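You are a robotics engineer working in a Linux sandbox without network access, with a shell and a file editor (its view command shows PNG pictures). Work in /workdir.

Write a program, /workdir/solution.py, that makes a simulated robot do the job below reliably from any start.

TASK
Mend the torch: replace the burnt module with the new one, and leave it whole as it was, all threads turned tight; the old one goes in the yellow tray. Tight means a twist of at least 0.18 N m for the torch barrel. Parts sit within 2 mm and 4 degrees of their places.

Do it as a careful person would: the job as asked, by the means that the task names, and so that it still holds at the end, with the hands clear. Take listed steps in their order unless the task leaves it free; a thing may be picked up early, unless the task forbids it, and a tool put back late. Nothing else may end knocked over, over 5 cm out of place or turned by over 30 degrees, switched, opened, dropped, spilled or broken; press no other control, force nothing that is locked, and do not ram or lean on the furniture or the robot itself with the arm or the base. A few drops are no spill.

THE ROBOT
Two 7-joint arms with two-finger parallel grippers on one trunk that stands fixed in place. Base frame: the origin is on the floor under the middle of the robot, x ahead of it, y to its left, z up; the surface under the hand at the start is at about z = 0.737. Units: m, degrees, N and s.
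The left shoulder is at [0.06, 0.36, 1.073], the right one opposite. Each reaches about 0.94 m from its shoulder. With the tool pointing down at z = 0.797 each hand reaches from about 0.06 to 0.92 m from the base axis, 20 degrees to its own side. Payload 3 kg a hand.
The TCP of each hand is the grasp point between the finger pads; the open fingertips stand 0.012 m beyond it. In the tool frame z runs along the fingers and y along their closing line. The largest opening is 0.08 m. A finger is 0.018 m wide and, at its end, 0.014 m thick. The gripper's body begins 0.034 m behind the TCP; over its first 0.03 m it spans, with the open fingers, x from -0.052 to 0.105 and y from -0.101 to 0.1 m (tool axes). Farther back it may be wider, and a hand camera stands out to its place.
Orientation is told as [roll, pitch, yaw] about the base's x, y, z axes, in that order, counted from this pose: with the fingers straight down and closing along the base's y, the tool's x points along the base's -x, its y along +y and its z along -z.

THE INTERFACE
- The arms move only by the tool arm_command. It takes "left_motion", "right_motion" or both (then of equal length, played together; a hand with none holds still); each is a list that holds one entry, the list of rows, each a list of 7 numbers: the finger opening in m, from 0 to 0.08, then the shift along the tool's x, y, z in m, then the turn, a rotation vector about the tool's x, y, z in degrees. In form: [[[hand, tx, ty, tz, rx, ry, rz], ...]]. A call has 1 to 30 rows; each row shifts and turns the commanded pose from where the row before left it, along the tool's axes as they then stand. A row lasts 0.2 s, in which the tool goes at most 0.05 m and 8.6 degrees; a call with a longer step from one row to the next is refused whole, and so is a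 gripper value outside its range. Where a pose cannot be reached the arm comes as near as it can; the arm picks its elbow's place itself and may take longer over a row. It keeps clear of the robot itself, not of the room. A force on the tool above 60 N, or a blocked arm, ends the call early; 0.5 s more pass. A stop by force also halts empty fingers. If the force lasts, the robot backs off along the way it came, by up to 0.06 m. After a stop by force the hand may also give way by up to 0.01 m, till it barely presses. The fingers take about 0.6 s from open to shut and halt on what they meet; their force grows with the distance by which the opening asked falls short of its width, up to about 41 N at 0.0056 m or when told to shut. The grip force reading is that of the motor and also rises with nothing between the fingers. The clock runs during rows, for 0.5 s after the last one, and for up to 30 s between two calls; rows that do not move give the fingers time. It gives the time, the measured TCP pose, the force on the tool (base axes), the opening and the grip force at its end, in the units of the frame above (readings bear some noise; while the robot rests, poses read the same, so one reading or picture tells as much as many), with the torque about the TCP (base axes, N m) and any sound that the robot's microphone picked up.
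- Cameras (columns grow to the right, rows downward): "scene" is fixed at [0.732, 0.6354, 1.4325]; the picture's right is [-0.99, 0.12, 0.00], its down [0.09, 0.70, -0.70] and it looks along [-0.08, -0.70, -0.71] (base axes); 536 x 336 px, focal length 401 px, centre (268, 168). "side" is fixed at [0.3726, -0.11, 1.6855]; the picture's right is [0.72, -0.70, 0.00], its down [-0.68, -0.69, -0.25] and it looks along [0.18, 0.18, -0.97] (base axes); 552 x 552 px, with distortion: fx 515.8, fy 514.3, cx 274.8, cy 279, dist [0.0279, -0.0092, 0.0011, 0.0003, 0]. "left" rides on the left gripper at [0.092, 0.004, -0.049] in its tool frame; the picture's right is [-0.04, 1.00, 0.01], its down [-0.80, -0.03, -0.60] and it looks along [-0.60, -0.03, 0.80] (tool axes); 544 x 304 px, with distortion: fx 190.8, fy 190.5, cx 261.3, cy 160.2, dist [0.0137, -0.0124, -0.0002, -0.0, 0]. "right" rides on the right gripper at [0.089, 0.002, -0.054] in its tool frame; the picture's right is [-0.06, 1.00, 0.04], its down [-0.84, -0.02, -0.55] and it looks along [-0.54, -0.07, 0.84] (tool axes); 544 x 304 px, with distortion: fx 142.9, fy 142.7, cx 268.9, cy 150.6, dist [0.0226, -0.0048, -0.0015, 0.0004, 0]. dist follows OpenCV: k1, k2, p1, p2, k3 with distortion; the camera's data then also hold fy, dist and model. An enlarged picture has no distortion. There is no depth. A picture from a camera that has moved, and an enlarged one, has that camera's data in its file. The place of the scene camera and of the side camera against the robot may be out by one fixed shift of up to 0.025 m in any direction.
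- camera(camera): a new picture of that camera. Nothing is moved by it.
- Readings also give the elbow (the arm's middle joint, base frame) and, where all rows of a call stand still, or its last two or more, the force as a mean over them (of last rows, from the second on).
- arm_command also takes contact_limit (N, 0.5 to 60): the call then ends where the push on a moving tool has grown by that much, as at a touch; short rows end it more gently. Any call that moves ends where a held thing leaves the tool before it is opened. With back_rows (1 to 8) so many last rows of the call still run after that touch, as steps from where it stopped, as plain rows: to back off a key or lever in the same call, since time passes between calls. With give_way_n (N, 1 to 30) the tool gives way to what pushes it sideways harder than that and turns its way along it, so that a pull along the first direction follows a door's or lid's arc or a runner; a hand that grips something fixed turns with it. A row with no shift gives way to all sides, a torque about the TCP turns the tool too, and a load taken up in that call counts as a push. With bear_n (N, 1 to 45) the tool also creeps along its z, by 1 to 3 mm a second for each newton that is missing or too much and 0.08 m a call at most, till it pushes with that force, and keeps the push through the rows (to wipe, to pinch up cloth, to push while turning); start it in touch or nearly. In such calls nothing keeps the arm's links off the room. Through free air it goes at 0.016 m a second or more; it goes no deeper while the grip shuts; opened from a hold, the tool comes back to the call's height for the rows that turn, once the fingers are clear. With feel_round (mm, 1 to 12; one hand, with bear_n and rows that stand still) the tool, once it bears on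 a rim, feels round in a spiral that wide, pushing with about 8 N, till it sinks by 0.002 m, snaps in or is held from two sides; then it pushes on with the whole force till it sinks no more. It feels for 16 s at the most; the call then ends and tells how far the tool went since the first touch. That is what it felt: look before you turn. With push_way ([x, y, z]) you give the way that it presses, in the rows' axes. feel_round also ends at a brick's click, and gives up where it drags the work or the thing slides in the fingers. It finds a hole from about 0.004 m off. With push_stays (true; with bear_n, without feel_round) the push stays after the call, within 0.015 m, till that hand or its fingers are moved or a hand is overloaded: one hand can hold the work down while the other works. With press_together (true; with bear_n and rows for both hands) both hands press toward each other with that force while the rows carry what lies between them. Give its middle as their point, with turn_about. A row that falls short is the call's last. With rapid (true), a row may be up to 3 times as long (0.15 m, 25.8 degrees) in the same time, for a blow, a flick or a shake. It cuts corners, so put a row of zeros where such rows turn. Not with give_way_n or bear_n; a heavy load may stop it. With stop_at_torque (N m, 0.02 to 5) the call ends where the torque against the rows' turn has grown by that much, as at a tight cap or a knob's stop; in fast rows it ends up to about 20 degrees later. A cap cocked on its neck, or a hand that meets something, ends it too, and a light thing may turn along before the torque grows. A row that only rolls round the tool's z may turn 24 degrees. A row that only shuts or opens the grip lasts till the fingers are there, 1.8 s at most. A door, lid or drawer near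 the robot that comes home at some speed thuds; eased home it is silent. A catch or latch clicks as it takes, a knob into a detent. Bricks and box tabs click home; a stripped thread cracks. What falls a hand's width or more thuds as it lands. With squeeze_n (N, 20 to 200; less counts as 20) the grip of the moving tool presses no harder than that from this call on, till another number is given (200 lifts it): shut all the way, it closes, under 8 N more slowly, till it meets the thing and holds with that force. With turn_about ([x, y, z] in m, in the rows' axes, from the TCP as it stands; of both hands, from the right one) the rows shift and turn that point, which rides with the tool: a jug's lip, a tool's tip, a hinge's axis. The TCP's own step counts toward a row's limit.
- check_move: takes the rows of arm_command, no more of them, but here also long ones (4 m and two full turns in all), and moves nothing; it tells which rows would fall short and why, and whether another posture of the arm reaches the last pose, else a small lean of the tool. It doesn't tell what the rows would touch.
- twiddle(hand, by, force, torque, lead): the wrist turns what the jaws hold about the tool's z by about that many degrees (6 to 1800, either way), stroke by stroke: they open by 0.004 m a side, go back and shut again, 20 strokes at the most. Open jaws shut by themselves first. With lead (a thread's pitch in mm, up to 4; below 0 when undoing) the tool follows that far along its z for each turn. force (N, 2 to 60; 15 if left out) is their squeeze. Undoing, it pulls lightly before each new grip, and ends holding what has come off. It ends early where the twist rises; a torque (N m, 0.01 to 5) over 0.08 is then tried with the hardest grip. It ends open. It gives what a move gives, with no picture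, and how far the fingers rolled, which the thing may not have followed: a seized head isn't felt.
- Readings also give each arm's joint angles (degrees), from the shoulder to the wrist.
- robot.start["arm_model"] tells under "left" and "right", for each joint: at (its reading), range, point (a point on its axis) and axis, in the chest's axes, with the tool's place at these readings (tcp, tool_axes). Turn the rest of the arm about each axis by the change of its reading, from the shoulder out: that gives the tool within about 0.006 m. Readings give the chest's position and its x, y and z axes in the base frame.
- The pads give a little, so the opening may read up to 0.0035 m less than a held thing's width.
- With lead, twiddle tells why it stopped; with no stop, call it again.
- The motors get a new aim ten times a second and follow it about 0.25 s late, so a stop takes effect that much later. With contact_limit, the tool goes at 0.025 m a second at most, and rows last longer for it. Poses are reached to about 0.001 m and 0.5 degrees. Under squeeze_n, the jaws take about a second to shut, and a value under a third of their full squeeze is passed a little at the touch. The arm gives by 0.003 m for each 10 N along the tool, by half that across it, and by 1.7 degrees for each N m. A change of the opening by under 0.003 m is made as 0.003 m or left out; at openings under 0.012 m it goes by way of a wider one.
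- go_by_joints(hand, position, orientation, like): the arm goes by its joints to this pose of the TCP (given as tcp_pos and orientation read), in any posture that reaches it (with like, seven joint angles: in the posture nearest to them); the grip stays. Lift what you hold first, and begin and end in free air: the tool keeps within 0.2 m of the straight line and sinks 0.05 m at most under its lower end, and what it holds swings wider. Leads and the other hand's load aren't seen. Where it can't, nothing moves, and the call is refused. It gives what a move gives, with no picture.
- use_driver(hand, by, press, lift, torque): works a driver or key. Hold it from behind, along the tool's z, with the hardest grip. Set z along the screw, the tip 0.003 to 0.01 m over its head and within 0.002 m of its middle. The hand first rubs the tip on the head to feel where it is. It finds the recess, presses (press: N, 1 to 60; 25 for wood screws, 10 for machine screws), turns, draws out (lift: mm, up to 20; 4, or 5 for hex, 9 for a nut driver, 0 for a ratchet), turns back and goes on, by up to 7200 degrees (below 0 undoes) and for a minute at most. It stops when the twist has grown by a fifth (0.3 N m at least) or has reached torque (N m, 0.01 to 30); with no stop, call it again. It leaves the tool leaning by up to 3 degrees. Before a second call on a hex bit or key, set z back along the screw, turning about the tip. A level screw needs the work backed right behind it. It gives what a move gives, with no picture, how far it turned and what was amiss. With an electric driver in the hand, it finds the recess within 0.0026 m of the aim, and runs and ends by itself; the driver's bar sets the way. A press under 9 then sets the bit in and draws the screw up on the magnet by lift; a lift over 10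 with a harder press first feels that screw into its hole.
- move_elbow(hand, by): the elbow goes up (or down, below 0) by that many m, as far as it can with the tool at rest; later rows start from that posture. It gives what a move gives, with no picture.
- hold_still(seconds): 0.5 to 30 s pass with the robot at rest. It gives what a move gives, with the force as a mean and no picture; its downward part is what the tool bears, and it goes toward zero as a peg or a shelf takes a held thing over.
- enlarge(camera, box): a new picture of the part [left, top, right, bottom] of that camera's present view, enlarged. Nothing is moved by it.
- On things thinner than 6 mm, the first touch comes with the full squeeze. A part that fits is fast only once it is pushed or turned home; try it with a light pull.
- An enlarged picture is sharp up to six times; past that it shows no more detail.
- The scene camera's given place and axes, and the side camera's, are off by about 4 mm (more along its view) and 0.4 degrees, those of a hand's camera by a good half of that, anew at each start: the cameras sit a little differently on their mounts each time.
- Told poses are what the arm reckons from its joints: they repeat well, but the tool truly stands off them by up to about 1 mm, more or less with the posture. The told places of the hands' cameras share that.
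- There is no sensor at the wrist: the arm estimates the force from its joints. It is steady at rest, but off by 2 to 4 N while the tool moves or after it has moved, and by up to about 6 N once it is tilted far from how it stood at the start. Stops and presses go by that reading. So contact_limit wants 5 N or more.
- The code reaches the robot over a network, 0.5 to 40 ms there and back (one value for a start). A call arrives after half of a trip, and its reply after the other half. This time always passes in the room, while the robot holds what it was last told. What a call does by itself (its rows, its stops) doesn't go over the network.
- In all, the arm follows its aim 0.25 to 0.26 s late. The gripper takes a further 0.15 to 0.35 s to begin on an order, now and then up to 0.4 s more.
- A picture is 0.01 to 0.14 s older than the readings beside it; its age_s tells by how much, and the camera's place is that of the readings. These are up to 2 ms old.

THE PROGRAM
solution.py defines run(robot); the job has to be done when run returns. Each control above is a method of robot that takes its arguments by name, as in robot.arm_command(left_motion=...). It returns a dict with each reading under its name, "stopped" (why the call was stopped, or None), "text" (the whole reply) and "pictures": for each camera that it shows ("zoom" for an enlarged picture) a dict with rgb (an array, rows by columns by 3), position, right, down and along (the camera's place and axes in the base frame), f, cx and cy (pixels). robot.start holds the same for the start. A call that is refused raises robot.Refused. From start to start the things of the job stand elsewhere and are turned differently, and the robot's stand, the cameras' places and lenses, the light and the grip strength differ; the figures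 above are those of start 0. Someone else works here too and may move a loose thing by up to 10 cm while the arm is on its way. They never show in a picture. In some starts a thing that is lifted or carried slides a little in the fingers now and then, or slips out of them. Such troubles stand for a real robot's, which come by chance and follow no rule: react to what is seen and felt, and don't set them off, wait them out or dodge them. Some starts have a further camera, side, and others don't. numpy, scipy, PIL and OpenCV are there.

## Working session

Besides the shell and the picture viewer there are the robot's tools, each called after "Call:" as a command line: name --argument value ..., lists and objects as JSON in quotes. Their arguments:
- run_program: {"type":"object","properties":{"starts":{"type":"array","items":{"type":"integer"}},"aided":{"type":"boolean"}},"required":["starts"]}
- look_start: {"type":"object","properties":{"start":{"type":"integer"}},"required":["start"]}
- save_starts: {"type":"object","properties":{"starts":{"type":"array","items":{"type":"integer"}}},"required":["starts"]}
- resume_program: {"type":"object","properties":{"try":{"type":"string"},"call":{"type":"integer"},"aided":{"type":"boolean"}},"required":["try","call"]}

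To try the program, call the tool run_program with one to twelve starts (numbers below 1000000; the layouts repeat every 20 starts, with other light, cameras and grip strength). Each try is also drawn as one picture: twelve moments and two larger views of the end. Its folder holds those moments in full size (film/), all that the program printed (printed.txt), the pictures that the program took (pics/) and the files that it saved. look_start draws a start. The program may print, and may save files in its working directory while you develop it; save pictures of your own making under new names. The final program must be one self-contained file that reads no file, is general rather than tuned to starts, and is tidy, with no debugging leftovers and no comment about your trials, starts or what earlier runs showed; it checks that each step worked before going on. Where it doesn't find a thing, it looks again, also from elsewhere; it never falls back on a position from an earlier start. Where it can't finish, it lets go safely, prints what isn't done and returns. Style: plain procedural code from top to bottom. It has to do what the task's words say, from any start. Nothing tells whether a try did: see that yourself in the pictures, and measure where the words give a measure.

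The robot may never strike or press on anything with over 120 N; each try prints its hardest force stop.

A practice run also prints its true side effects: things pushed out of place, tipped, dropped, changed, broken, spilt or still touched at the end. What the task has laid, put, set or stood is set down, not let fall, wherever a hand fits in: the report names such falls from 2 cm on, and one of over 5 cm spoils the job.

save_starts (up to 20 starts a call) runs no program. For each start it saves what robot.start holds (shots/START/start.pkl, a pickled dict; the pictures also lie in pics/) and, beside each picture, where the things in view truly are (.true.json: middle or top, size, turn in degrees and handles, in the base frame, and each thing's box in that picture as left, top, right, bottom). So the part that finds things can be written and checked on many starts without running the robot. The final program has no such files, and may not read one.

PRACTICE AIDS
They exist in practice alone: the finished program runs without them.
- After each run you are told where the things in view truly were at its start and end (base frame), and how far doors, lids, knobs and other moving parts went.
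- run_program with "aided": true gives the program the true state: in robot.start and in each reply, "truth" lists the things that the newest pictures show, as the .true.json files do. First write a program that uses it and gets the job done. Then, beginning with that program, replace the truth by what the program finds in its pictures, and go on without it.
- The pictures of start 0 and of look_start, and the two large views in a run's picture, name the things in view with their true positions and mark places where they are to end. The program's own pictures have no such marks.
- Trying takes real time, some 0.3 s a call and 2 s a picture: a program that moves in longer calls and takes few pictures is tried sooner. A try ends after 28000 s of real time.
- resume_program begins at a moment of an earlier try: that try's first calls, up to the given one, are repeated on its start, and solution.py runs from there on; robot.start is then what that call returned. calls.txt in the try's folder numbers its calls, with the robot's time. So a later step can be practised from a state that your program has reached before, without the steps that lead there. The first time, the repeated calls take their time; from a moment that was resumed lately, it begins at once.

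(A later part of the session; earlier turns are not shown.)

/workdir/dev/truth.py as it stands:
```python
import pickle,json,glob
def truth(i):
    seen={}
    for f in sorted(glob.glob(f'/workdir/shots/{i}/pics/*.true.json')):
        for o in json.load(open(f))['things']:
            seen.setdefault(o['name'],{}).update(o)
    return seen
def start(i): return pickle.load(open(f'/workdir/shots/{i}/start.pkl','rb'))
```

```bash
cd /workdir && sed -n 700,1030p dev/final.py
```

```text
    return goal


def in_tool(part):
    here = pose()
    return dict(part, centre=(part["centre"] - here[:3]) @ tool_axes(here), axis=part["axis"] @ tool_axes(here))


def carried(where):
    """The held part's pose with the hand at this pose."""
    axes, held = tool_axes(where), W["held"]
    return dict(held, centre=where[:3] + axes @ held["centre"], axis=axes @ held["axis"])


def shut_on(kind):
    grip(0, squeeze_n=200 if kind == "barrel" else 25)
    if abs(W["reading"]["left_grip_width"] + 0.001 - 2 * size(kind, "radius")) > 0.003:
        raise RuntimeError(f"the fingers did not shut on the {kind}")


def check_hold():
    """Measures how the held part sits in the fingers, since it may have slid."""
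    part, axes = carried(pose()), tool_axes(pose())
    kind = part["kind"]
    centres = part["centre"] + lattice(np.zeros(3), [0.01, 0, 0.012], 0.0015) @ axes.T
    leans = [turn(a * axes[:, 1]) @ part["axis"] for a in np.radians(range(-24, 25, 8))]
    view = picture(part["centre"], size(kind, "radius") + 0.025)
    same = refine(kind, [view], part["centre"], part["axis"], [0.002, 0.002, 0.002, 0.03])
    slid = measure(kind, [view], centres, leans, [0.005, 0.005, 0.005, 0.1])
    fit = slid if slid["support"] > same["support"] + 0.08 else same
    if fit["support"] < 0.6 * SURE or W["reading"]["left_grip_width"] < 2 * size(kind, "radius") - 0.004:
        raise RuntimeError(f"the {kind} has slipped")
    W["held"] = in_tool(fit)


def pick(kind):
    """Takes a part and lifts it a little. The grip counts as failed until the part is seen in the fingers."""
    W["failed_grips"].append(grip_pose(PARTS[kind]))
    reach_for(kind, W["failed_grips"][-1])
    shut_on(kind)
    W["held"] = in_tool(PARTS.pop(kind))
    move([pose() + 0.02 * RISE], 0.004)
    check_hold()
    W["failed_grips"].pop()


def holding_pose(place, yaw, pitches=PITCH_RANGE):
    """The hand's pose at which the held part rests on this place, as upright as may be."""
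    goal = np.array([0, 0, 0, 0, np.clip(lean(W["held"]["axis"]), *pitches), yaw])
    part = carried(goal)
    goal[:3] = place + extent(part, -UP) * UP - part["centre"]
    return goal


def lower(place, yaw, pitches=PITCH_RANGE):
    """Carries the held part over a place and lowers it till it bears. Gives by how much it stands too high."""
    travel(holding_pose(place, yaw, pitches))
    check_hold()
    goal = holding_pose(place, yaw, pitches)
    settle(goal + (pose()[2] - goal[2]) * RISE)
    if not move([pose() - (pose()[2] - goal[2] + 0.008) * RISE], 0.002, contact_limit=6):
        raise RuntimeError(f"the {W['held']['kind']} met nothing to stand on")
    return pose()[2] - goal[2]


def release():
    """Opens the fingers and draws them back. Gives the pose in which the part was left."""
    part, W["held"] = W["held"] and carried(pose()), None
    grip(W["reading"]["left_grip_width"] + 0.014)
    move([pose() - [*(0.035 * tool_axes(pose())[:, 2]), 0, 0, 0]], 0.01)
    return part


def leave():
    """Lets go of the held part and finds how it stands."""
    part = release()
    PARTS[part["kind"]] = part
    fit = examine(part)
    if fit["support"] < 0.8 * SURE:
        raise RuntimeError(f"the {part['kind']} did not stay where it was put")
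    PARTS[part["kind"]] = fit


def free_spot():
    """A bare place near the torch, well off other things, and a yaw at which to set the held part there."""
    kind = W["held"]["kind"]
    places = lattice(np.array([*W["seat"][:2], W["table"]]), [0.19, 0.29, 0], 0.02)
    room = look_up(CELL * ndimage.distance_transform_edt(W["bare"] & (ground() == 0)), places)
    places, room = places[room > size(kind, "radius") + 0.012], room[room > size(kind, "radius") + 0.012]
    if not len(places):
        raise RuntimeError(f"there is no room for the {kind}")
    merits = 15 * np.minimum(room, 0.07) - 2 * apart(places, W["seat"]) - apart(places, pose())
    for other in (W["tray"], *PARTS.values()):
        merits += 8 * np.minimum(apart(places, other["centre"]), 0.13) * (apart(other["centre"], W["seat"]) > 0.03)
    yaws = np.arange(-140, 41, 20)
    offsets = np.array([holding_pose(np.zeros(3), yaw) for yaw in yaws])
    poses = (np.pad(places, ((0, 0), (0, 3)))[:, None] + offsets).reshape(-1, 6)
    turning = np.abs(yaws + 100) / 50 if offsets[0, 4] > 25 else np.abs(yaws - WORK_YAW) / 1000
    goal = best_pose(poses, (merits[:, None] - turning).ravel(), kind)
    return np.array([*carried(goal)["centre"][:2], W["table"]]), goal[5]


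def set_aside():
    place, yaw = free_spot()
    if lower(place, yaw) > 0.008:
        W["bare"] &= apart(GRID, place) > 0.04
        raise RuntimeError("something lies on the place that was free")
    leave()


def stand_up(kind, least=0.92):
    """Sets a fallen part down again and again, each time more upright."""
    for _ in range(5):
        if PARTS[kind]["axis"][2] > least:
            return
        pick(kind)
        set_aside()
    raise RuntimeError(f"the {kind} could not be stood up")


def let_go():
    """After a mishap, sets down whatever is still held and takes the hand clear."""
    try:
        if W["held"]:
            grip(0)
        if W["held"] and W["reading"]["left_grip_width"] > 0.005:
            travel(holding_pose(*free_spot()))
            move([pose() - (pose()[2] - W["table"] - 0.01) * RISE], 0.003, contact_limit=6)
    except RuntimeError as trouble:
        print("While setting down:", trouble)
    release()


# ---------------------------------------------------------------- the job

def case_follows():
    """Lifts the gripped barrel a little, and tells whether the front of the case rose with it."""
    lift = 0.008
    front = lattice(W["seat"] + np.array([-0.028, 0, -0.016]) * W["scale"], [0, 0.015, 0.008], 0.0007)

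    def tint(view, points):
        colours = cv2.remap(np.float32(view["rgb"]), np.float32(project(view, points)[None]), None, cv2.INTER_LINEAR)[0]
        redness = colours[:, 0] - colours[:, 1]
        return unit(redness - redness.mean())

    before, start = tint(picture(front.mean(0), 0.03), front), pose()
    move([start + lift * RISE], 0.002)
    view = picture(front.mean(0), 0.03)
    return before @ tint(view, front + (pose() - start)[:3]) > max(0.5, before @ tint(view, front))


def take_barrel(goal, yaw):
    """Takes a fresh grip on the barrel, true to its axis, with the hand at this yaw."""
    goal = np.array([*goal[:5], yaw])
    grip(2 * size("barrel", "radius") + 0.014)
    move([goal])
    settle(goal)
    shut_on("barrel")


def roll_to(yaw, **options):
    return command([[0, 0, 0, 0, 0, 0, (pose()[5] - yaw) / 10]] * 10, **options)


def unscrew():
    """Turns the barrel until it lifts off without the case, and ends holding it.

    A barrel that has fallen on its thread catches there until it is turned in a little."""
    grip_height = (SHAPES["barrel"]["hold"] + 3) / 1000
    goal = reach_for("barrel", np.array([*PARTS["barrel"]["centre"], 0, 0, WORK_YAW]) + grip_height * RISE)
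    for strokes in (8 if W["screwed"] else 0, 0, 4, 0, 4):
        for stroke in range(strokes):
            take_barrel(goal, -130)
            if roll_to(15, stop_at_torque=0.6 if stroke else 2):
                break
        if not strokes:
            take_barrel(goal, -45)
            roll_to(-135, stop_at_torque=TWIST)
            roll_to(15, stop_at_torque=0.6)
        W["screwed"] = False
        lift_off = at_home("barrel")["centre"][2] + 0.006 * W["scale"]
        held = in_tool(dict(PARTS["barrel"], centre=np.maximum(PARTS["barrel"]["centre"], [-9, -9, lift_off])))
        if not case_follows():
            W["held"] = held
            del PARTS["barrel"]
            return check_hold()
        move([pose() + (goal - pose()) * RISE], 0.002, contact_limit=10)
    raise RuntimeError("the barrel does not come off")


def in_tray(part):
    beyond = beyond_rim(part["centre"][:2] - W["tray"]["centre"], W["tray"]["yaw"])
    return beyond < -0.01 and part["centre"][2] < W["table"] + 0.025


def discard():
    """Sets the held burnt module in the tray, which may have been moved since it was seen."""
    for height in (0.08, 0.08, 0.2, 0.08, 0.08):
        place, yaw = np.array([*W["tray"]["centre"], W["table"] + 0.004]), W["tray"]["yaw"]
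        skews = np.array([-20, 0, 20] * 2)
        yaws = yaw + skews + np.repeat([0, -180 if yaw > -30 else 180], 3)
        poses = np.array([holding_pose(place, option, (0, 0)) for option in yaws])
        goal = best_pose(poses, -np.abs(skews) / 200 - np.abs(yaws + 45) ** 2 / 40000, "burnt module")
        travel(goal + height * RISE)
        tray = find_tray([picture(place, 0.2)])
        W["tray"] = tray or W["tray"]
        if tray and apart(tray["centre"], place) < 0.012:
            if lower(place, goal[5], (0, 0)) > 0.008:
                break
            leave()
            if in_tray(PARTS["burnt module"]):
                return
            break
    raise RuntimeError("the burnt module did not get into the tray")


def seated(kind):
    miss = PARTS[kind]["centre"] - at_home(kind)["centre"]
    return np.linalg.norm(miss[:2]) < 0.0035 and abs(miss[2]) < 0.002 and PARTS[kind]["axis"][2] > np.cos(np.radians(4))


def insert(kind, below):
    """Lowers the held part to its place over the one below; the barrel only as far as its thread."""
    place = np.array([*below["centre"][:2], at_home(kind)["centre"][2] + size(kind, "foot")])
    for nudge in ((0, 0, 0), (0.0012, 0, 0), (-0.0012, 0, 0), (0, 0.0012, 0), (0, -0.0012, 0)):
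        high = lower(place + nudge, WORK_YAW)
        if kind == "new module" and 0.003 < high < 0.012:
            high -= pose()[2]
            command([[0] * 7] * 3, bear_n=8, feel_round=4)
            high += pose()[2]
        if high < (0.012 if kind == "barrel" else 0.002):
            return
    raise RuntimeError(f"the {kind} does not go into its place")


def tighten():
    """Screws the barrel down until the twist is met twice over, the second time at once."""
    W.update(held=None, screwed=True)
    PARTS["barrel"] = at_home("barrel")
    for _ in range(5):
        reply = W["reading"] = W["robot"].twiddle(hand="left", by=1500, force=25, lead=2, torque=TWIST)
        W["opening"] = min(0.08, reply["left_grip_width"])
        move([[*pose()[:2], at_home("barrel")["centre"][2] + 0.018, 0, 0, WORK_YAW]])
        if "rose to the torque" in (reply["stopped"] or "") and abs(reply["fingers rolled"]) < 20:
            release()
            PARTS["barrel"] = examine(PARTS["barrel"])
            if seated("barrel"):
                return
            break
    raise RuntimeError("the barrel did not screw down tight")


def mend():
    """Does whatever is still to do, as the parts now lie."""
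    inner = ["new module", *(["optics"] if "optics" in PARTS else ["reflector", "lens"])]
    done = 0
    while done < len(inner) and seated(inner[done]):
        done += 1
    for kind in SHAPES:
        if kind in PARTS and kind not in inner[:done] + ["burnt module"]:
            if apart(PARTS[kind]["centre"], W["seat"]) < size(kind, "radius") + 0.032:
                if kind == "barrel" and on_axis(PARTS[kind]):
                    unscrew()
                else:
                    pick(kind)
                set_aside()
    if not in_tray(PARTS["burnt module"]):
        stand_up("burnt module", -0.5)
        pick("burnt module")
        discard()
    if not done:
        seat = examine(at_home("seat"))
        if seat["support"] < 0.6 * SURE:
            raise RuntimeError("the seat is not clear")
        W["seat"] = seat["centre"]
    for k, kind in list(enumerate(inner))[done:]:
        stand_up(kind)
        pick(kind)
        insert(kind, PARTS[inner[k - 1]] if k else at_home("seat"))
        leave()
        if not seated(kind):
            raise RuntimeError(f"the {kind} does not sit right")
    stand_up("barrel")
    pick("barrel")
    insert("barrel", at_home("seat"))
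    tighten()


def make_ready(robot):
    """Notes how the left camera sits on its hand, and takes the right arm out of the way."""
    PARTS.clear()
    W.update(robot=robot, reading=robot.start, opening=0.08, held=None, screwed=True, seat=None, failed_grips=[],
             table=ROUGH_TABLE, scale=1.0, mount_error=np.zeros(6), shoulder=np.array([0.06, 0.36]))
    camera, here = robot.start["pictures"]["left"], pose()
    W["camera"] = dict(camera, position=(camera["position"] - here[:3]) @ tool_axes(here),
                       **{way: camera[way] @ tool_axes(here) for way in ("right", "down", "along")})
    for hand, then in (("right", [[0.36, -0.56, 1.12, 0, 0, -20]]), ("left", [])):
        here = pose(hand)
        move([here + max(0, ROUGH_TABLE + 0.34 - here[2]) * RISE, *then], 0.04, hand)


def run(robot):
    make_ready(robot)
    for _ in range(10):
        try:
            if W["seat"] is None:
                gauge_torch()
            look_round()
            mend()
            print("The torch is mended and the burnt module is in the tray.")
            break
        except RuntimeError as trouble:
            print("Trouble:", trouble)
            let_go()
    else:
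        print("Not done: the torch is not mended.")
    move([pose() + max(0, W["table"] + 0.34 - pose()[2]) * RISE])
```

```bash
cd /workdir && cat dev/harness.py && cat dev/build.sh && cat dev/seed.py; ls runs | tail -30
```

```text
# ================= development harness (not part of the final program)
import pickle as _pk, time as _tm, traceback as _tb, io as _io, contextlib as _cx
_H = dict(T={}, n=0, calls=0, clock=0, picks=0, armed=None, log=None)
_NAME = {'barrel':'torch barrel','optics':'torch reflector','reflector':'torch reflector','lens':'torch lens','new module':'new module','burnt module':'burnt module','seat':'torch case'}
def _log(*a): print(f"{_H['calls']:4d} {_H['clock']:6.1f} p{_H['n']:03d}", *a, file=_H['log'], flush=True)
def _r(x, k=1000, d=1): return str(np.round(np.array(x) * k, d).tolist()).replace(', ', ' ')
class _Robot:
    def __init__(s, r): s.r = r; s.start = r.start; s.Refused = r.Refused; s.note(r.start)
    def note(s, r):
        _H['clock'] = r.get('clock', _H['clock'])
        T = r.get('truth') or []
        for o in (T['things'] if isinstance(T, dict) else T):
            if o['name'] == 'leaflet' and abs(o['centre'][1] - .08) > .25: continue
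            _H['T'][o['name']] = {**_H['T'].get(o['name'], {}), **o}
    def __getattr__(s, name):
        def call(**kw):
            if name == 'arm_command' and _H['armed'] is not None and W['held'] and 'left_motion' in kw:
                rows = kw['left_motion'][0]; d = np.cumsum([np.linalg.norm(r[1:4]) for r in rows])
                if d[-1] >= _H['armed']:
                    k = int(np.argmax(d >= _H['armed'])); _H['armed'] = None; w = min(.08, W['reading']['left_grip_width'] + .008)
                    rows = rows[:k] + [[w] + r[1:] for r in rows[k:k + 3]]
                    _H['calls'] += 1; r = s.r.arm_command(**dict(kw, left_motion=[rows])); s.note(r); _log('STAGED DROP', W['held']['kind'], r['left_tcp_pos'])
                    return dict(r, stopped='staged: the held thing left the tool', left_grip_width=w)
                _H['armed'] -= d[-1]
            _H['calls'] += 1; r = getattr(s.r, name)(**kw); s.note(r)
            if name == 'enlarge':
                _H['n'] += 1; z = dict(r['pictures']['zoom']); r['pictures']['zoom']['n'] = _H['n']
                z.update(png=cv2.imencode('.png', z.pop('rgb'))[1], n=_H['n'], truth=dict(_H['T']), pose=pose(), W={k: W.get(k) for k in ('scale','mount_error','seat','table','held','tray')})
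                _pk.dump(z, open(f"p{_H['n']:03d}.pkl", 'wb'))
            if name == 'twiddle': _log('twiddle', r['fingers rolled'], r['strokes'], r['stopped'], r['left_orientation'])
            if name == 'check_move' and 'every row' not in r['text']: _H['unreach'] = _H.get('unreach', 0) + 1
            if name == 'arm_command' and r['stopped'] and kw.get('contact_limit') != 6: _log('STOP', r['stopped'][:75], r['left_tcp_pos'], r['left_orientation'], r['left_wrist_force'])
            if name == 'arm_command' and 'feel_round' in kw: _log('FEEL', r['stopped'])
            for k, v in r.items():
                if 'sound' in k or 'heard' in k: _log('SOUND', k, v)
            return r
        return call
def _fit(f):
    o = _H['T'].get(_NAME[f['kind']]); t = f"{f['kind']} sup {f.get('support', 0):.2f} at {_r(f['centre'] - [0, 0, W['table']])} tilt {np.degrees(np.arccos(np.clip(f['axis'][2], -1, 1))):.1f}"
    if W.get('seat') is not None and apart(f['centre'], W['seat']) < .01: t += f" home {_r(f['centre'] - at_home(f['kind'])['centre'])}"
    return t + (f" | err {_r(f['centre'] - o['centre'])} true tilt {o.get('tilt')}" if o else '')
def _wrap(name, after):
    f = globals()[name]
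    def g(*a, **k):
        t = _tm.process_time(); r = f(*a, **k); m = after(r, *a, **k)
        if m is not None: _log(name, m, f'({_tm.process_time() - t:.0f}s)' if _tm.process_time() - t > 3 else '')
        return r
    globals()[name] = g
def _took(r, *a):
    _H['picks'] += 1
    for n, d in _DROPS(_H['rng']):
        if n == _H['picks']: _H['armed'] = d
_wrap('measure', lambda r, kind, views, c, axes, *a, **k: f"v{len(views)} a{len(axes)} {'HELD ' if W['held'] else ''}" + _fit(r))
_wrap('sweep', lambda r, kind, views, c, axes, *a: f"{kind} {len(c)}x{len(axes)} " + ' '.join(f"{_r(p[0] - [0, 0, W['table']], d=0)}:{p[2]:.2f}" for p in r) if len(views) > 3 else None)
_wrap('gauge_torch', lambda r: f"scale {W['scale']:.3f} table {W['table']:.4f} true {_H['T'].get('new module', {}).get('foot_top_z')} seat {_r(W['seat'])} mount {_r(W['mount_error'])}")
_wrap('find_tray', lambda r, v: f"{r} true {[_H['T'].get('yellow tray', {}).get(k) for k in ('centre', 'yaw')]}")
_wrap('best_pose', lambda r, p, m, kind: f"{kind} {_r(r[:3] - [0, 0, W['table']], d=0)} {_r(r[3:], 1, 0)} unreach {_H.get('unreach', 0)}")
_wrap('lower', lambda r, *a: f"high {r * 1000:.1f} F {W['reading']['left_wrist_force']}")
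_wrap('shut_on', lambda r, kind: None if kind == 'barrel' and pose()[5] < -90 else f"{kind} dw {(W['reading']['left_grip_width'] - 2 * size(kind, 'radius')) * 1000:.1f}")
_wrap('check_hold', lambda r: f"in hand {_r(W['held']['centre'])} lean {lean(W['held']['axis']):.1f}")
_wrap('case_follows', lambda r: r)
def _roll(r, *a, **k):
    F = W['reading']['left_wrist_force']; b, c = _H['T'].get('torch barrel', {}), _H['T'].get('torch case', {})
    return f"{a} stop {r} F {np.hypot(*F[:2]):.0f} {F[2]:.0f} M {W['reading']['left_moment'][2]} B {b.get('yaw')} {b.get('tilt')} C {c.get('tilt')}"
_wrap('roll_to', _roll)
_wrap('move', lambda r, g, *a, **k: f"carry top {(max(p[2] for p in g) - W['table']) * 1000:.0f} end {(g[-1][2] - W['table']) * 1000:.0f}" if W['held'] and len(g) > 2 else None)
_wrap('look_round', lambda r: _pk.dump(dict(heights=W['heights'], bare=W['bare'], ground=ground(), parts=PARTS, truth=_H['T']), open(f"map{_H['n']:03d}.pkl", 'wb')) or list(PARTS))
_wrap('pick', _took); _wrap('unscrew', _took)
_run = run
def run(robot):
    _H['log'] = open('log.txt', 'w'); rb = _Robot(robot); seed = int(abs(sum(robot.start['left_joint angles'] + robot.start['left_tcp_pos'])) * 1e4 + robot.start['pictures']['left']['f'] * 100)
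    _H['rng'] = seed; out = print
    globals()['print'] = lambda *a, **k: out(*a, **k) if k else (_log('PRINT', *a), out(*[str(x)[:70] for x in a]))
    try: _run(rb)
    except Exception: _log(_tb.format_exc()); out(_tb.format_exc()[-300:])
    _log('END', {n: (o.get('centre'), o.get('tilt')) for n, o in _H['T'].items() if n in _NAME.values()})
def _DROPS(seed): return []
#!/bin/bash
# build.sh [extra python appended]   -> development build with logging;   build.sh clean -> the deliverable
cd /workdir
if [ "$1" = clean ]; then cp dev/final.py solution.py; else cat dev/final.py dev/harness.py > solution.py; echo "$1" >> solution.py; fi
python3 -c "import ast;ast.parse(open('solution.py').read())" && wc -l dev/final.py
import sys; sys.path.insert(0,'/workdir/dev')
from truth import start
def seed(i):
    s=start(i); return int(abs(sum(s['left_joint angles'] + s['left_tcp_pos'])) * 1e4 + s['pictures']['left']['f'] * 100)
if __name__=='__main__':
    d={}
    for a in sys.argv[1:]:
        i,n,m=a.split(':'); d.setdefault(seed(int(i)),[]).append((int(n),float(m)))
    print(f"def _DROPS(seed): return {d}.get(seed, [])")
020_start27
020_start28
020_start29
020_start3
020_start5
020_start6
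021_start3
022_start3
023_start28
024_start3
025_start11
025_start16
025_start18
025_start19
025_start28
025_start3
025_start35
025_start39
026_start13
026_start19
026_start25
026_start26
026_start32
026_start34
026_start36
026_start37
026_start38
027_start25
028_start38
029_start38
```

```bash
cd /workdir && grep -n "PRINT\|STAGED\|SOUND\|END" runs/026_start34/log.txt | cut -c1-220; echo; grep -n "PRINT\|STAGED\|SOUND\|END" runs/026_start19/log.txt | cut -c1-220; echo; grep -n "PRINT\|STAGED\|SOUND\|END" runs/026_start32/log.txt | cut -c1-220
```

```text
33: 141  183.1 p032 PRINT Trouble: the barrel met nothing to stand on
47: 209  269.3 p053 PRINT Trouble: the optics has slipped
75: 322  415.0 p087 PRINT Trouble: the fingers did not shut on the new module
116: 441  628.4 p122 PRINT Trouble: the new module does not go into its place
132: 521  734.7 p149 PRINT Trouble: the new module has slipped
149: 606  855.5 p176 STAGED DROP new module [0.5913, -0.0683, 0.8909]
150: 606  855.5 p176 PRINT Trouble: staged: the held thing left the tool
171: 699  986.3 p207 PRINT Trouble: the new module does not sit right
180: 761 1061.1 p229 PRINT Trouble: the new module is not where it was
189: 822 1135.8 p251 PRINT Trouble: the new module is not where it was
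199: 888 1218.5 p274 PRINT Trouble: the fingers did not shut on the new module
200: 890 1221.0 p274 PRINT Not done: the torch is not mended.
201: 891 1223.3 p274 END {'new module': ([0.538, 0.089, 0.793], 64), 'torch reflector': ([0.414, 0.252, 0.746], 0), 'torch lens': ([0.413, 0.252, 0.762], 0), 'torch barrel': ([0.418, 0.088, 0.762], 0), 'burnt module': ([

66: 231  304.1 p055 PRINT Trouble: stopped in row 5 (left hand): the held thing left the tool; the commanded pose is now the measured one
89: 330  451.7 p094 PRINT Trouble: the barrel was not found
102: 400  550.8 p119 PRINT Trouble: the fingers did not get round the new module
113: 471  649.3 p144 PRINT Trouble: the fingers did not get round the new module
124: 543  748.0 p169 PRINT Trouble: the fingers did not get round the new module
135: 615  845.4 p194 PRINT Trouble: the fingers did not get round the new module
146: 687  941.4 p219 PRINT Trouble: the fingers did not get round the new module
157: 759 1037.3 p244 PRINT Trouble: the fingers did not get round the new module
168: 832 1138.0 p269 PRINT Trouble: the fingers did not get round the new module
179: 904 1240.5 p294 PRINT Trouble: the fingers did not get round the new module
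180: 906 1243.0 p294 PRINT Not done: the torch is not mended.
181: 907 1245.7 p294 END {'new module': ([0.563, 0.092, 0.761], 0), 'torch reflector': ([0.444, 0.254, 0.761], 0), 'torch lens': ([0.444, 0.254, 0.778], 0), 'torch barrel': ([0.421, -0.036, 0.777], 0), 'torch case': ([0.

78: 257  358.4 p063 STAGED DROP optics [0.4459, 0.0059, 0.8302]
79: 257  358.4 p063 PRINT Trouble: staged: the held thing left the tool
107: 365  521.4 p103 PRINT Trouble: the fingers did not get round the reflector
119: 437  622.4 p128 PRINT Trouble: the fingers did not get round the reflector
170: 594  842.3 p176 PRINT Trouble: the reflector did not stay where it was put
196: 693  975.8 p210 PRINT Trouble: something lies on the place that was free
230: 824 1127.3 p244 PRINT Trouble: stopped in row 1 (left hand): the held thing left the tool; the commanded pose is now the measured one
307:1035 1402.3 p306 PRINT Trouble: the reflector could not be stood up
381:1246 1662.1 p365 PRINT Trouble: the reflector could not be stood up
450:1459 1925.0 p424 PRINT Trouble: the reflector could not be stood up
524:1672 2212.4 p483 PRINT Trouble: the reflector could not be stood up
525:1674 2215.4 p483 PRINT Not done: the torch is not mended.
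526:1675 2217.3 p483 END {'new module': ([0.445, 0.006, 0.787], 0), 'torch reflector': ([0.451, 0.197, 0.751], 90), 'torch lens': ([0.305, 0.145, 0.741], 180), 'torch barrel': ([0.315, -0.141, 0.761], 0), 'torch case': (
```

```bash
cd /workdir && sed -n 28,200p runs/026_start34/log.txt | grep -v "sweep\|find_tray" | cut -c1-190 | head -150
```

```text
 132  169.9 p031 check_hold in hand [3.1 0.3 23.7] lean -20.4 
 134  169.9 p031 best_pose barrel [408.0 94.0 53.0] [0.0 -20.0 -20.0] unreach 0 
 136  175.4 p031 move carry top 174 end 90 
 137  175.4 p032 measure v1 a7 HELD barrel sup 0.34 at [421.9 87.7 63.5] tilt 4.3 | err [9.9 -3.3 -17.4] true tilt 19 
 137  175.4 p032 check_hold in hand [-5.6 0.2 31.0] lean -22.8 
 141  183.1 p032 PRINT Trouble: the barrel met nothing to stand on
 144  183.8 p032 best_pose barrel [398.0 97.0 58.0] [0.0 -20.0 -20.0] unreach 0 
 183  232.7 p044 measure v3 a1 new module sup 0.81 at [550.2 -92.2 13.8] tilt 0.3 | err [-1.8 -0.2 -1.1] true tilt 0 
 191  246.0 p047 measure v3 a1 barrel sup 0.69 at [416.3 88.1 29.9] tilt 0.2 | err [-1.7 0.1 -1.0] true tilt 0 
 197  256.2 p050 measure v3 a1 optics sup 0.87 at [533.9 91.9 74.0] tilt 0.4 home [1.3 -0.2 -0.3] | err [-1.1 -0.1 -2.0] true tilt 0 
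 197  256.2 p050 look_round ['new module', 'barrel', 'optics', 'burnt module'] (3s)
 199  256.2 p050 best_pose optics [534.0 92.0 76.0] [0.0 0.0 -40.0] unreach 0 
 201  260.2 p051 measure v1 a1 optics sup 0.90 at [533.9 92.1 74.0] tilt 0.5 home [1.2 0.1 -0.3] | err [-1.1 0.1 -2.0] true tilt 0 
 203  262.7 p052 measure v1 a1 optics sup 0.16 at [530.6 97.2 74.0] tilt 0.4 home [-2.0 5.2 -0.3] | err [-4.4 5.2 -2.0] true tilt 0 
 207  267.6 p052 shut_on optics dw -1.1 
 209  269.3 p053 measure v1 a7 HELD optics sup 0.12 at [534.8 90.1 90.9] tilt 2.8 home [2.2 -2.0 16.6] | err [0.8 -1.9 -4.1] true tilt 0 
 209  269.3 p053 PRINT Trouble: the optics has slipped
 212  270.2 p053 best_pose optics [412.0 252.0 15.0] [0.0 -1.0 -20.0] unreach 0 
 214  276.7 p053 move carry top 238 end 41 
 251  320.1 p065 measure v3 a1 new module sup 0.87 at [550.6 -92.0 14.0] tilt 0.2 | err [-1.4 -0.0 -1.0] true tilt 0 
 260  333.2 p068 measure v3 a1 barrel sup 0.67 at [416.7 88.2 30.2] tilt 0.1 | err [-1.3 0.2 -0.8] true tilt 0 
 267  344.6 p071 measure v3 a1 optics sup 0.66 at [412.3 251.8 15.5] tilt 0.7 | err [-1.7 -0.2 0.5] true tilt 0 
 273  355.8 p074 measure v3 a1 burnt module sup 0.67 at [533.6 92.2 56.1] tilt 0.6 home [1.0 0.1 -0.4] | err [-1.4 0.2 -1.9] true tilt 0 
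 273  355.8 p074 look_round ['new module', 'barrel', 'optics', 'burnt module'] 
 275  355.8 p074 best_pose burnt module [534.0 92.0 65.0] [0.0 0.0 30.0] unreach 0 
 277  357.7 p075 measure v1 a1 burnt module sup 0.69 at [533.6 92.2 55.9] tilt 0.4 home [0.9 0.1 -0.6] | err [-1.4 0.2 -2.1] true tilt 0 
 279  359.9 p076 measure v1 a1 burnt module sup 0.64 at [534.1 92.2 55.7] tilt 0.7 home [1.4 0.1 -0.8] | err [-0.9 0.2 -2.3] true tilt 0 
 282  364.0 p076 shut_on burnt module dw -0.7 
 284  365.7 p077 measure v1 a7 HELD burnt module sup 0.67 at [533.5 92.6 75.6] tilt 11.1 home [0.8 0.5 19.1] | err [-0.5 -0.4 -2.4] true tilt 0 
 284  365.7 p077 check_hold in hand [0.1 0.2 9.4] lean 10.9 
 286  365.7 p077 best_pose burnt module [480.0 -85.0 29.0] [0.0 0.0 -26.0] unreach 0 
 288  369.8 p077 move carry top 109 end 109 
 291  371.0 p079 measure v1 a7 HELD burnt module sup 0.90 at [481.2 -85.6 39.7] tilt 0.8 | err [1.2 -0.6 -3.2] true tilt 0 
 291  371.0 p079 check_hold in hand [-1.6 -0.0 10.2] lean -1.0 
 295  377.4 p079 lower high -1.4 F [1.5, 0.5, -2.1] 
 305  391.3 p082 measure v3 a1 burnt module sup 0.75 at [478.5 -83.5 17.8] tilt 0.4 | err [-1.5 -0.5 -1.2] true tilt 0 
 312  401.7 p085 measure v3 a1 seat sup 0.63 at [533.0 92.2 42.7] tilt 0.0 home [0.4 0.2 -0.5] | err [-1.0 -0.8 12.8] true tilt 0 
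 314  401.7 p085 best_pose new module [551.0 -92.0 23.0] [0.0 0.0 -10.0] unreach 0 
 316  405.2 p086 measure v1 a1 new module sup 0.93 at [550.2 -92.1 13.7] tilt 0.2 | err [-1.8 -0.1 -1.3] true tilt 0 
 318  409.0 p087 measure v1 a1 new module sup 0.06 at [538.1 -98.8 13.6] tilt 0.3 | err [14.1 86.2 -1.4] true tilt 0 
 322  415.0 p087 PRINT Trouble: the fingers did not shut on the new module
 358  453.9 p099 measure v3 a1 new module sup 0.05 at [534.3 -78.3 22.9] tilt 3.7 | err [10.3 106.7 7.9] true tilt 0 
 358  453.9 p099 measure v3 a120 new module sup 0.26 at [532.5 -77.5 15.5] tilt 116.9 | err [8.5 107.5 0.5] true tilt 0 
 366  467.0 p102 measure v3 a1 barrel sup 0.67 at [416.7 88.1 29.6] tilt 0.3 | err [-1.3 0.1 -1.4] true tilt 0 
 373  477.9 p105 measure v3 a1 optics sup 0.64 at [412.0 252.1 14.8] tilt 0.5 | err [-2.0 0.1 -0.2] true tilt 0 
 379  490.5 p108 measure v3 a1 burnt module sup 0.77 at [478.5 -83.6 17.9] tilt 0.3 | err [-1.5 -0.6 -1.0] true tilt 0 
 387  503.3 p111 measure v3 a1 new module sup 0.79 at [522.9 -185.5 14.0] tilt 0.2 | err [-1.1 -0.5 -0.9] true tilt 0 
 387  503.3 p111 look_round ['barrel', 'optics', 'burnt module', 'new module'] (3s)
 394  514.7 p114 measure v3 a1 seat sup 0.63 at [533.2 92.1 42.7] tilt 0.0 home [0.1 -0.1 -0.1] | err [-0.8 -0.9 12.7] true tilt 0 
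 396  514.7 p114 best_pose new module [523.0 -186.0 23.0] [0.0 0.0 -110.0] unreach 0 
 398  520.6 p115 measure v1 a1 new module sup 0.87 at [523.0 -185.8 13.7] tilt 0.3 | err [-1.0 -0.8 -1.3] true tilt 0 
 400  524.4 p116 measure v1 a1 new module sup 0.19 at [523.8 -184.2 13.4] tilt 1.2 | err [-0.2 0.8 -1.5] true tilt 0 
 403  528.5 p116 shut_on new module dw -0.7 
 405  530.2 p117 measure v1 a7 HELD new module sup 0.43 at [524.0 -182.9 35.1] tilt 21.7 | err [0.0 2.1 0.1] true tilt 0 
 405  530.2 p117 check_hold in hand [2.6 -0.0 7.2] lean 21.5 
 407  535.7 p117 move carry top 98 end 98 
 408  535.7 p118 measure v1 a7 HELD new module sup 0.54 at [532.0 91.4 90.2] tilt 3.2 home [-1.1 -0.7 34.2] | err [-3.0 0.4 0.2] true tilt 22 
 408  535.7 p118 check_hold in hand [2.5 -0.3 8.1] lean 20.6 
 411  541.4 p118 lower high 4.6 F [-0.2, -0.7, -0.4] 
 412  558.5 p118 FEEL None
 415  561.3 p119 measure v1 a7 HELD new module sup 0.52 at [534.3 91.2 91.1] tilt 3.0 home [1.1 -0.9 35.1] | err [-2.7 0.2 -0.9] true tilt 20 
 415  561.3 p119 check_hold in hand [1.9 -0.5 8.6] lean 20.5 
 419  567.8 p119 lower high 3.5 F [0.7, -2.5, -1.3] 
 420  573.2 p119 STOP stopped in row 3 (left hand): it sank and bears again, or is held from two  [0.5367, 0.0929, 0.8002] [-0.8, 20.5, -20.3] [1.1, -2.8, -2.5]
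 420  573.2 p119 FEEL stopped in row 3 (left hand): it sank and bears again, or is held from two sides; the commanded pose is now the measured one
 423  575.5 p120 measure v1 a7 HELD new module sup 0.56 at [532.2 92.4 92.9] tilt 3.8 home [-1.0 0.4 36.9] | err [-2.8 -0.6 -0.1] true tilt 20 
 423  575.5 p120 check_hold in hand [2.5 -0.6 7.7] lean 21.1 
 425  580.5 p120 lower high 4.7 F [1.5, 0.0, -1.6] 
 426  597.6 p120 FEEL None
 429  599.9 p121 measure v1 a7 HELD new module sup 0.56 at [533.2 94.1 91.8] tilt 3.7 home [0.1 2.0 35.9] | err [-2.8 0.1 -0.1] true tilt 19 
 429  599.9 p121 check_hold in hand [2.4 -0.3 7.5] lean 21.7 
 433  606.2 p121 lower high 5.2 F [1.5, -1.4, -2.0] 
 434  612.4 p121 STOP stopped in row 3 (left hand): it sank and bears again, or is held from two  [0.5367, 0.0899, 0.7984] [0.5, 21.8, -19.7] [2.5, 0.1, -2.4]
 434  612.4 p121 FEEL stopped in row 3 (left hand): it sank and bears again, or is held from two sides; the commanded pose is now the measured one
 437  614.8 p122 measure v1 a7 HELD new module sup 0.55 at [532.5 90.7 92.7] tilt 3.7 home [-0.7 -1.4 36.8] | err [-3.5 0.7 0.7] true tilt 20 
 437  614.8 p122 check_hold in hand [2.8 -0.1 7.1] lean 22.2 
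 440  620.5 p122 lower high 5.1 F [0.3, 0.1, -1.2] 
 441  628.4 p122 STOP stopped in row 3 (left hand): it sank and bears again, or is held from two  [0.5334, 0.0901, 0.8009] [0.4, 21.9, -19.4] [2.6, -1.4, -1.3]
 441  628.4 p122 FEEL stopped in row 3 (left hand): it sank and bears again, or is held from two sides; the commanded pose is now the measured one
 441  628.4 p122 PRINT Trouble: the new module does not go into its place
 444  629.2 p122 best_pose new module [598.0 -146.0 20.0] [0.0 22.0 20.0] unreach 0 
 446  634.5 p122 move carry top 98 end 53 
 484  674.7 p134 measure v3 a1 barrel sup 0.73 at [416.6 88.0 29.6] tilt 0.0 | err [-1.4 -0.0 -1.4] true tilt 0 
 491  685.4 p137 measure v3 a1 optics sup 0.64 at [412.3 251.8 14.7] tilt 0.5 | err [-1.7 -0.2 -0.3] true tilt 0 
 497  698.4 p140 measure v3 a1 burnt module sup 0.78 at [478.6 -83.5 17.7] tilt 0.6 | err [-1.4 -0.5 -1.3] true tilt 0 
 504  709.2 p143 measure v3 a1 new module sup 0.85 at [592.3 -149.5 14.3] tilt 0.1 | err [-0.7 -0.5 -0.7] true tilt 0 
 504  709.2 p143 look_round ['barrel', 'optics', 'burnt module', 'new module'] 
 511  720.2 p146 measure v3 a1 seat sup 0.62 at [532.4 91.7 43.0] tilt 0.0 home [-0.7 -0.4 0.3] | err [-1.6 -0.3 13.0] true tilt 0 
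 513  720.2 p146 best_pose new module [592.0 -149.0 23.0] [0.0 0.0 20.0] unreach 0 
 515  725.8 p147 measure v1 a1 new module sup 0.85 at [592.6 -149.2 13.9] tilt 0.1 | err [-0.4 -0.2 -1.1] true tilt 0 
 517  729.6 p148 measure v1 a1 new module sup 0.33 at [587.9 -150.0 13.8] tilt 0.4 | err [-5.1 -1.0 -1.2] true tilt 0 
 519  733.0 p148 shut_on new module dw -1.1 
 521  734.7 p149 measure v1 a7 HELD new module sup 0.16 at [597.9 -146.8 27.9] tilt 15.9 | err [4.9 2.2 -7.1] true tilt 0 
 521  734.7 p149 PRINT Trouble: the new module has slipped
 524  735.5 p149 best_pose new module [592.0 -68.0 23.0] [0.0 0.0 0.0] unreach 0 
 526  738.4 p149 move carry top 48 end 48 
 564  779.7 p161 measure v3 a1 barrel sup 0.67 at [416.6 87.9 29.9] tilt 0.1 | err [-1.4 -0.1 -1.1] true tilt 0 
 571  790.4 p164 measure v3 a1 optics sup 0.72 at [412.4 251.9 15.0] tilt 0.8 | err [-1.6 -0.1 0.0] true tilt 0 
 577  803.2 p167 measure v3 a1 burnt module sup 0.76 at [478.7 -83.4 18.1] tilt 0.6 | err [-1.3 -0.4 -0.8] true tilt 0 
 585  815.5 p170 measure v3 a1 new module sup 0.65 at [591.2 -68.7 15.2] tilt 0.0 | err [-1.8 -0.7 0.2] true tilt 0 
 585  815.5 p170 look_round ['barrel', 'optics', 'burnt module', 'new module'] 
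 592  827.2 p173 measure v3 a1 seat sup 0.63 at [532.5 91.5 42.8] tilt 0.0 home [0.0 -0.2 -0.2] | err [-1.5 -0.5 12.8] true tilt 0 
 594  827.2 p173 best_pose new module [591.0 -69.0 24.0] [0.0 0.0 30.0] unreach 0 
 597  834.5 p174 measure v1 a1 new module sup 0.81 at [591.6 -68.5 15.0] tilt 0.1 | err [-1.4 -0.5 -0.0] true tilt 0 
 600  845.5 p175 measure v1 a1 new module sup 0.79 at [591.4 -68.3 14.5] tilt 0.6 | err [-1.6 -0.3 -0.5] true tilt 0 
 603  849.6 p175 shut_on new module dw -1.1 
 605  851.4 p176 measure v1 a7 HELD new module sup 0.50 at [592.8 -67.7 32.4] tilt 4.4 | err [-0.2 0.3 -2.6] true tilt 0 
 605  851.4 p176 check_hold in hand [-1.4 0.1 10.4] lean 4.3 
 606  855.5 p176 STAGED DROP new module [0.5913, -0.0683, 0.8909]
 606  855.5 p176 PRINT Trouble: staged: the held thing left the tool
 644  898.3 p188 measure v3 a1 barrel sup 0.71 at [416.4 87.9 30.1] tilt 0.4 | err [-1.6 -0.1 -0.9] true tilt 0 
 651  909.3 p191 measure v3 a1 optics sup 0.67 at [412.4 251.9 14.2] tilt 0.6 | err [-1.6 -0.1 -0.8] true tilt 0 
 657  922.0 p194 measure v3 a1 burnt module sup 0.81 at [478.8 -83.6 17.9] tilt 0.4 | err [-1.2 -0.6 -1.1] true tilt 0 
 664  934.0 p197 measure v3 a1 new module sup 0.66 at [601.6 -62.4 15.1] tilt 0.1 | err [-1.4 -0.4 0.1] true tilt 0 
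 664  934.0 p197 look_round ['barrel', 'optics', 'burnt module', 'new module'] 
 670  944.7 p200 measure v3 a1 seat sup 0.63 at [532.5 91.6 42.9] tilt 0.0 home [0.1 0.1 0.1] | err [-1.5 -0.4 12.9] true tilt 0 
 672  944.7 p200 best_pose new module [602.0 -62.0 24.0] [0.0 0.0 0.0] unreach 0 
 675  952.2 p201 measure v1 a1 new module sup 0.87 at [602.0 -62.1 14.4] tilt 0.1 | err [-1.0 -0.1 -0.6] true tilt 0 
 677  956.0 p202 measure v1 a1 new module sup 0.87 at [602.0 -62.5 14.2] tilt 0.3 | err [-1.0 -0.5 -0.8] true tilt 0 
 681  961.0 p202 shut_on new module dw -0.7 
 683  962.8 p203 measure v1 a7 HELD new module sup 0.44 at [600.5 -62.7 32.9] tilt 24.0 | err [-2.5 -0.7 -3.1] true tilt 0 
 683  962.8 p203 check_hold in hand [1.3 0.2 10.4] lean -24.1 
 685  966.4 p203 move carry top 101 end 101 
 686  966.4 p204 measure v1 a7 HELD new module sup 0.47 at [540.0 88.3 82.6] tilt 19.7 home [7.4 -3.3 26.4] | err [7.0 -2.7 -11.4] true tilt 20 
 686  966.4 p204 check_hold in hand [-4.2 -0.2 21.2] lean -39.7 
 690  973.5 p204 lower high -2.5 F [2.1, 1.3, -1.5] 
 699  986.3 p207 measure v3 a1 new module sup 0.25 at [542.3 89.5 53.6] tilt 23.7 | err [3.3 -2.5 -8.4] true tilt 63 
 699  986.3 p207 measure v3 a120 new module sup 0.78 at [535.0 92.8 58.5] tilt 116.9 home [2.4 1.2 2.3] | err [-4.0 0.8 -3.5] true tilt 63 
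 699  986.3 p207 PRINT Trouble: the new module does not sit right
 737 1023.8 p219 measure v3 a1 barrel sup 0.61 at [416.3 87.8 28.7] tilt 0.2 | err [-1.7 -0.2 -2.3] true tilt 0 
 744 1034.5 p222 measure v3 a1 optics sup 0.66 at [412.3 251.8 15.0] tilt 0.6 | err [-1.7 -0.2 0.0] true tilt 0 
 750 1047.1 p225 measure v3 a1 burnt module sup 0.79 at [478.7 -83.5 18.0] tilt 0.3 | err [-1.3 -0.5 -1.0] true tilt 0 
 757 1057.7 p228 measure v3 a1 new module sup 0.76 at [534.9 92.9 58.7] tilt 117.1 home [2.4 1.4 2.6] | err [-4.1 0.9 -3.2] true tilt 63 
 757 1057.7 p228 look_round ['barrel', 'optics', 'burnt module', 'new module'] 
 759 1057.7 p228 best_pose new module [535.0 93.0 63.0] [0.0 0.0 -18.0] unreach 0 
 761 1061.1 p229 measure v1 a1 new module sup 0.08 at [541.9 90.7 58.7] tilt 117.6 home [9.4 -0.8 2.6] | err [2.9 -1.3 -3.2] true tilt 63 
 761 1061.1 p229 PRINT Trouble: the new module is not where it was
 798 1098.0 p241 measure v3 a1 barrel sup 0.69 at [416.5 87.9 30.2] tilt 0.0 | err [-1.5 -0.1 -0.7] true tilt 0 
 805 1108.8 p244 measure v3 a1 optics sup 0.68 at [412.4 251.9 14.8] tilt 0.7 | err [-1.6 -0.1 -0.2] true tilt 0 
 811 1121.6 p247 measure v3 a1 burnt module sup 0.77 at [478.6 -83.5 18.0] tilt 0.3 | err [-1.4 -0.5 -1.0] true tilt 0 
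 818 1132.4 p250 measure v3 a1 new module sup 0.75 at [535.1 93.0 58.4] tilt 117.2 home [2.5 1.5 2.3] | err [-3.9 1.0 -3.5] true tilt 63 
 818 1132.4 p250 look_round ['barrel', 'optics', 'burnt module', 'new module'] 
 820 1132.4 p250 best_pose new module [535.0 93.0 62.0] [0.0 0.0 -18.0] unreach 0 
 822 1135.8 p251 measure v1 a1 new module sup 0.09 at [546.4 93.2 58.4] tilt 116.8 | err [7.4 1.2 -3.5] true tilt 63 
 822 1135.8 p251 PRINT Trouble: the new module is not where it was
 859 1173.3 p263 measure v3 a1 barrel sup 0.67 at [416.5 87.9 29.7] tilt 0.1 | err [-1.5 -0.1 -1.3] true tilt 0 
 866 1184.1 p266 measure v3 a1 optics sup 0.61 at [412.4 251.7 14.3] tilt 0.6 | err [-1.6 -0.3 -0.7] true tilt 0 
 872 1196.9 p269 measure v3 a1 burnt module sup 0.77 at [478.7 -83.5 17.9] tilt 0.3 | err [-1.3 -0.5 -1.1] true tilt 0 
 879 1207.6 p272 measure v3 a1 new module sup 0.74 at [535.0 92.9 58.5] tilt 117.1 home [2.5 1.3 2.3] | err [-4.0 0.9 -3.5] true tilt 63 
 879 1207.6 p272 look_round ['barrel', 'optics', 'burnt module', 'new module'] 
```

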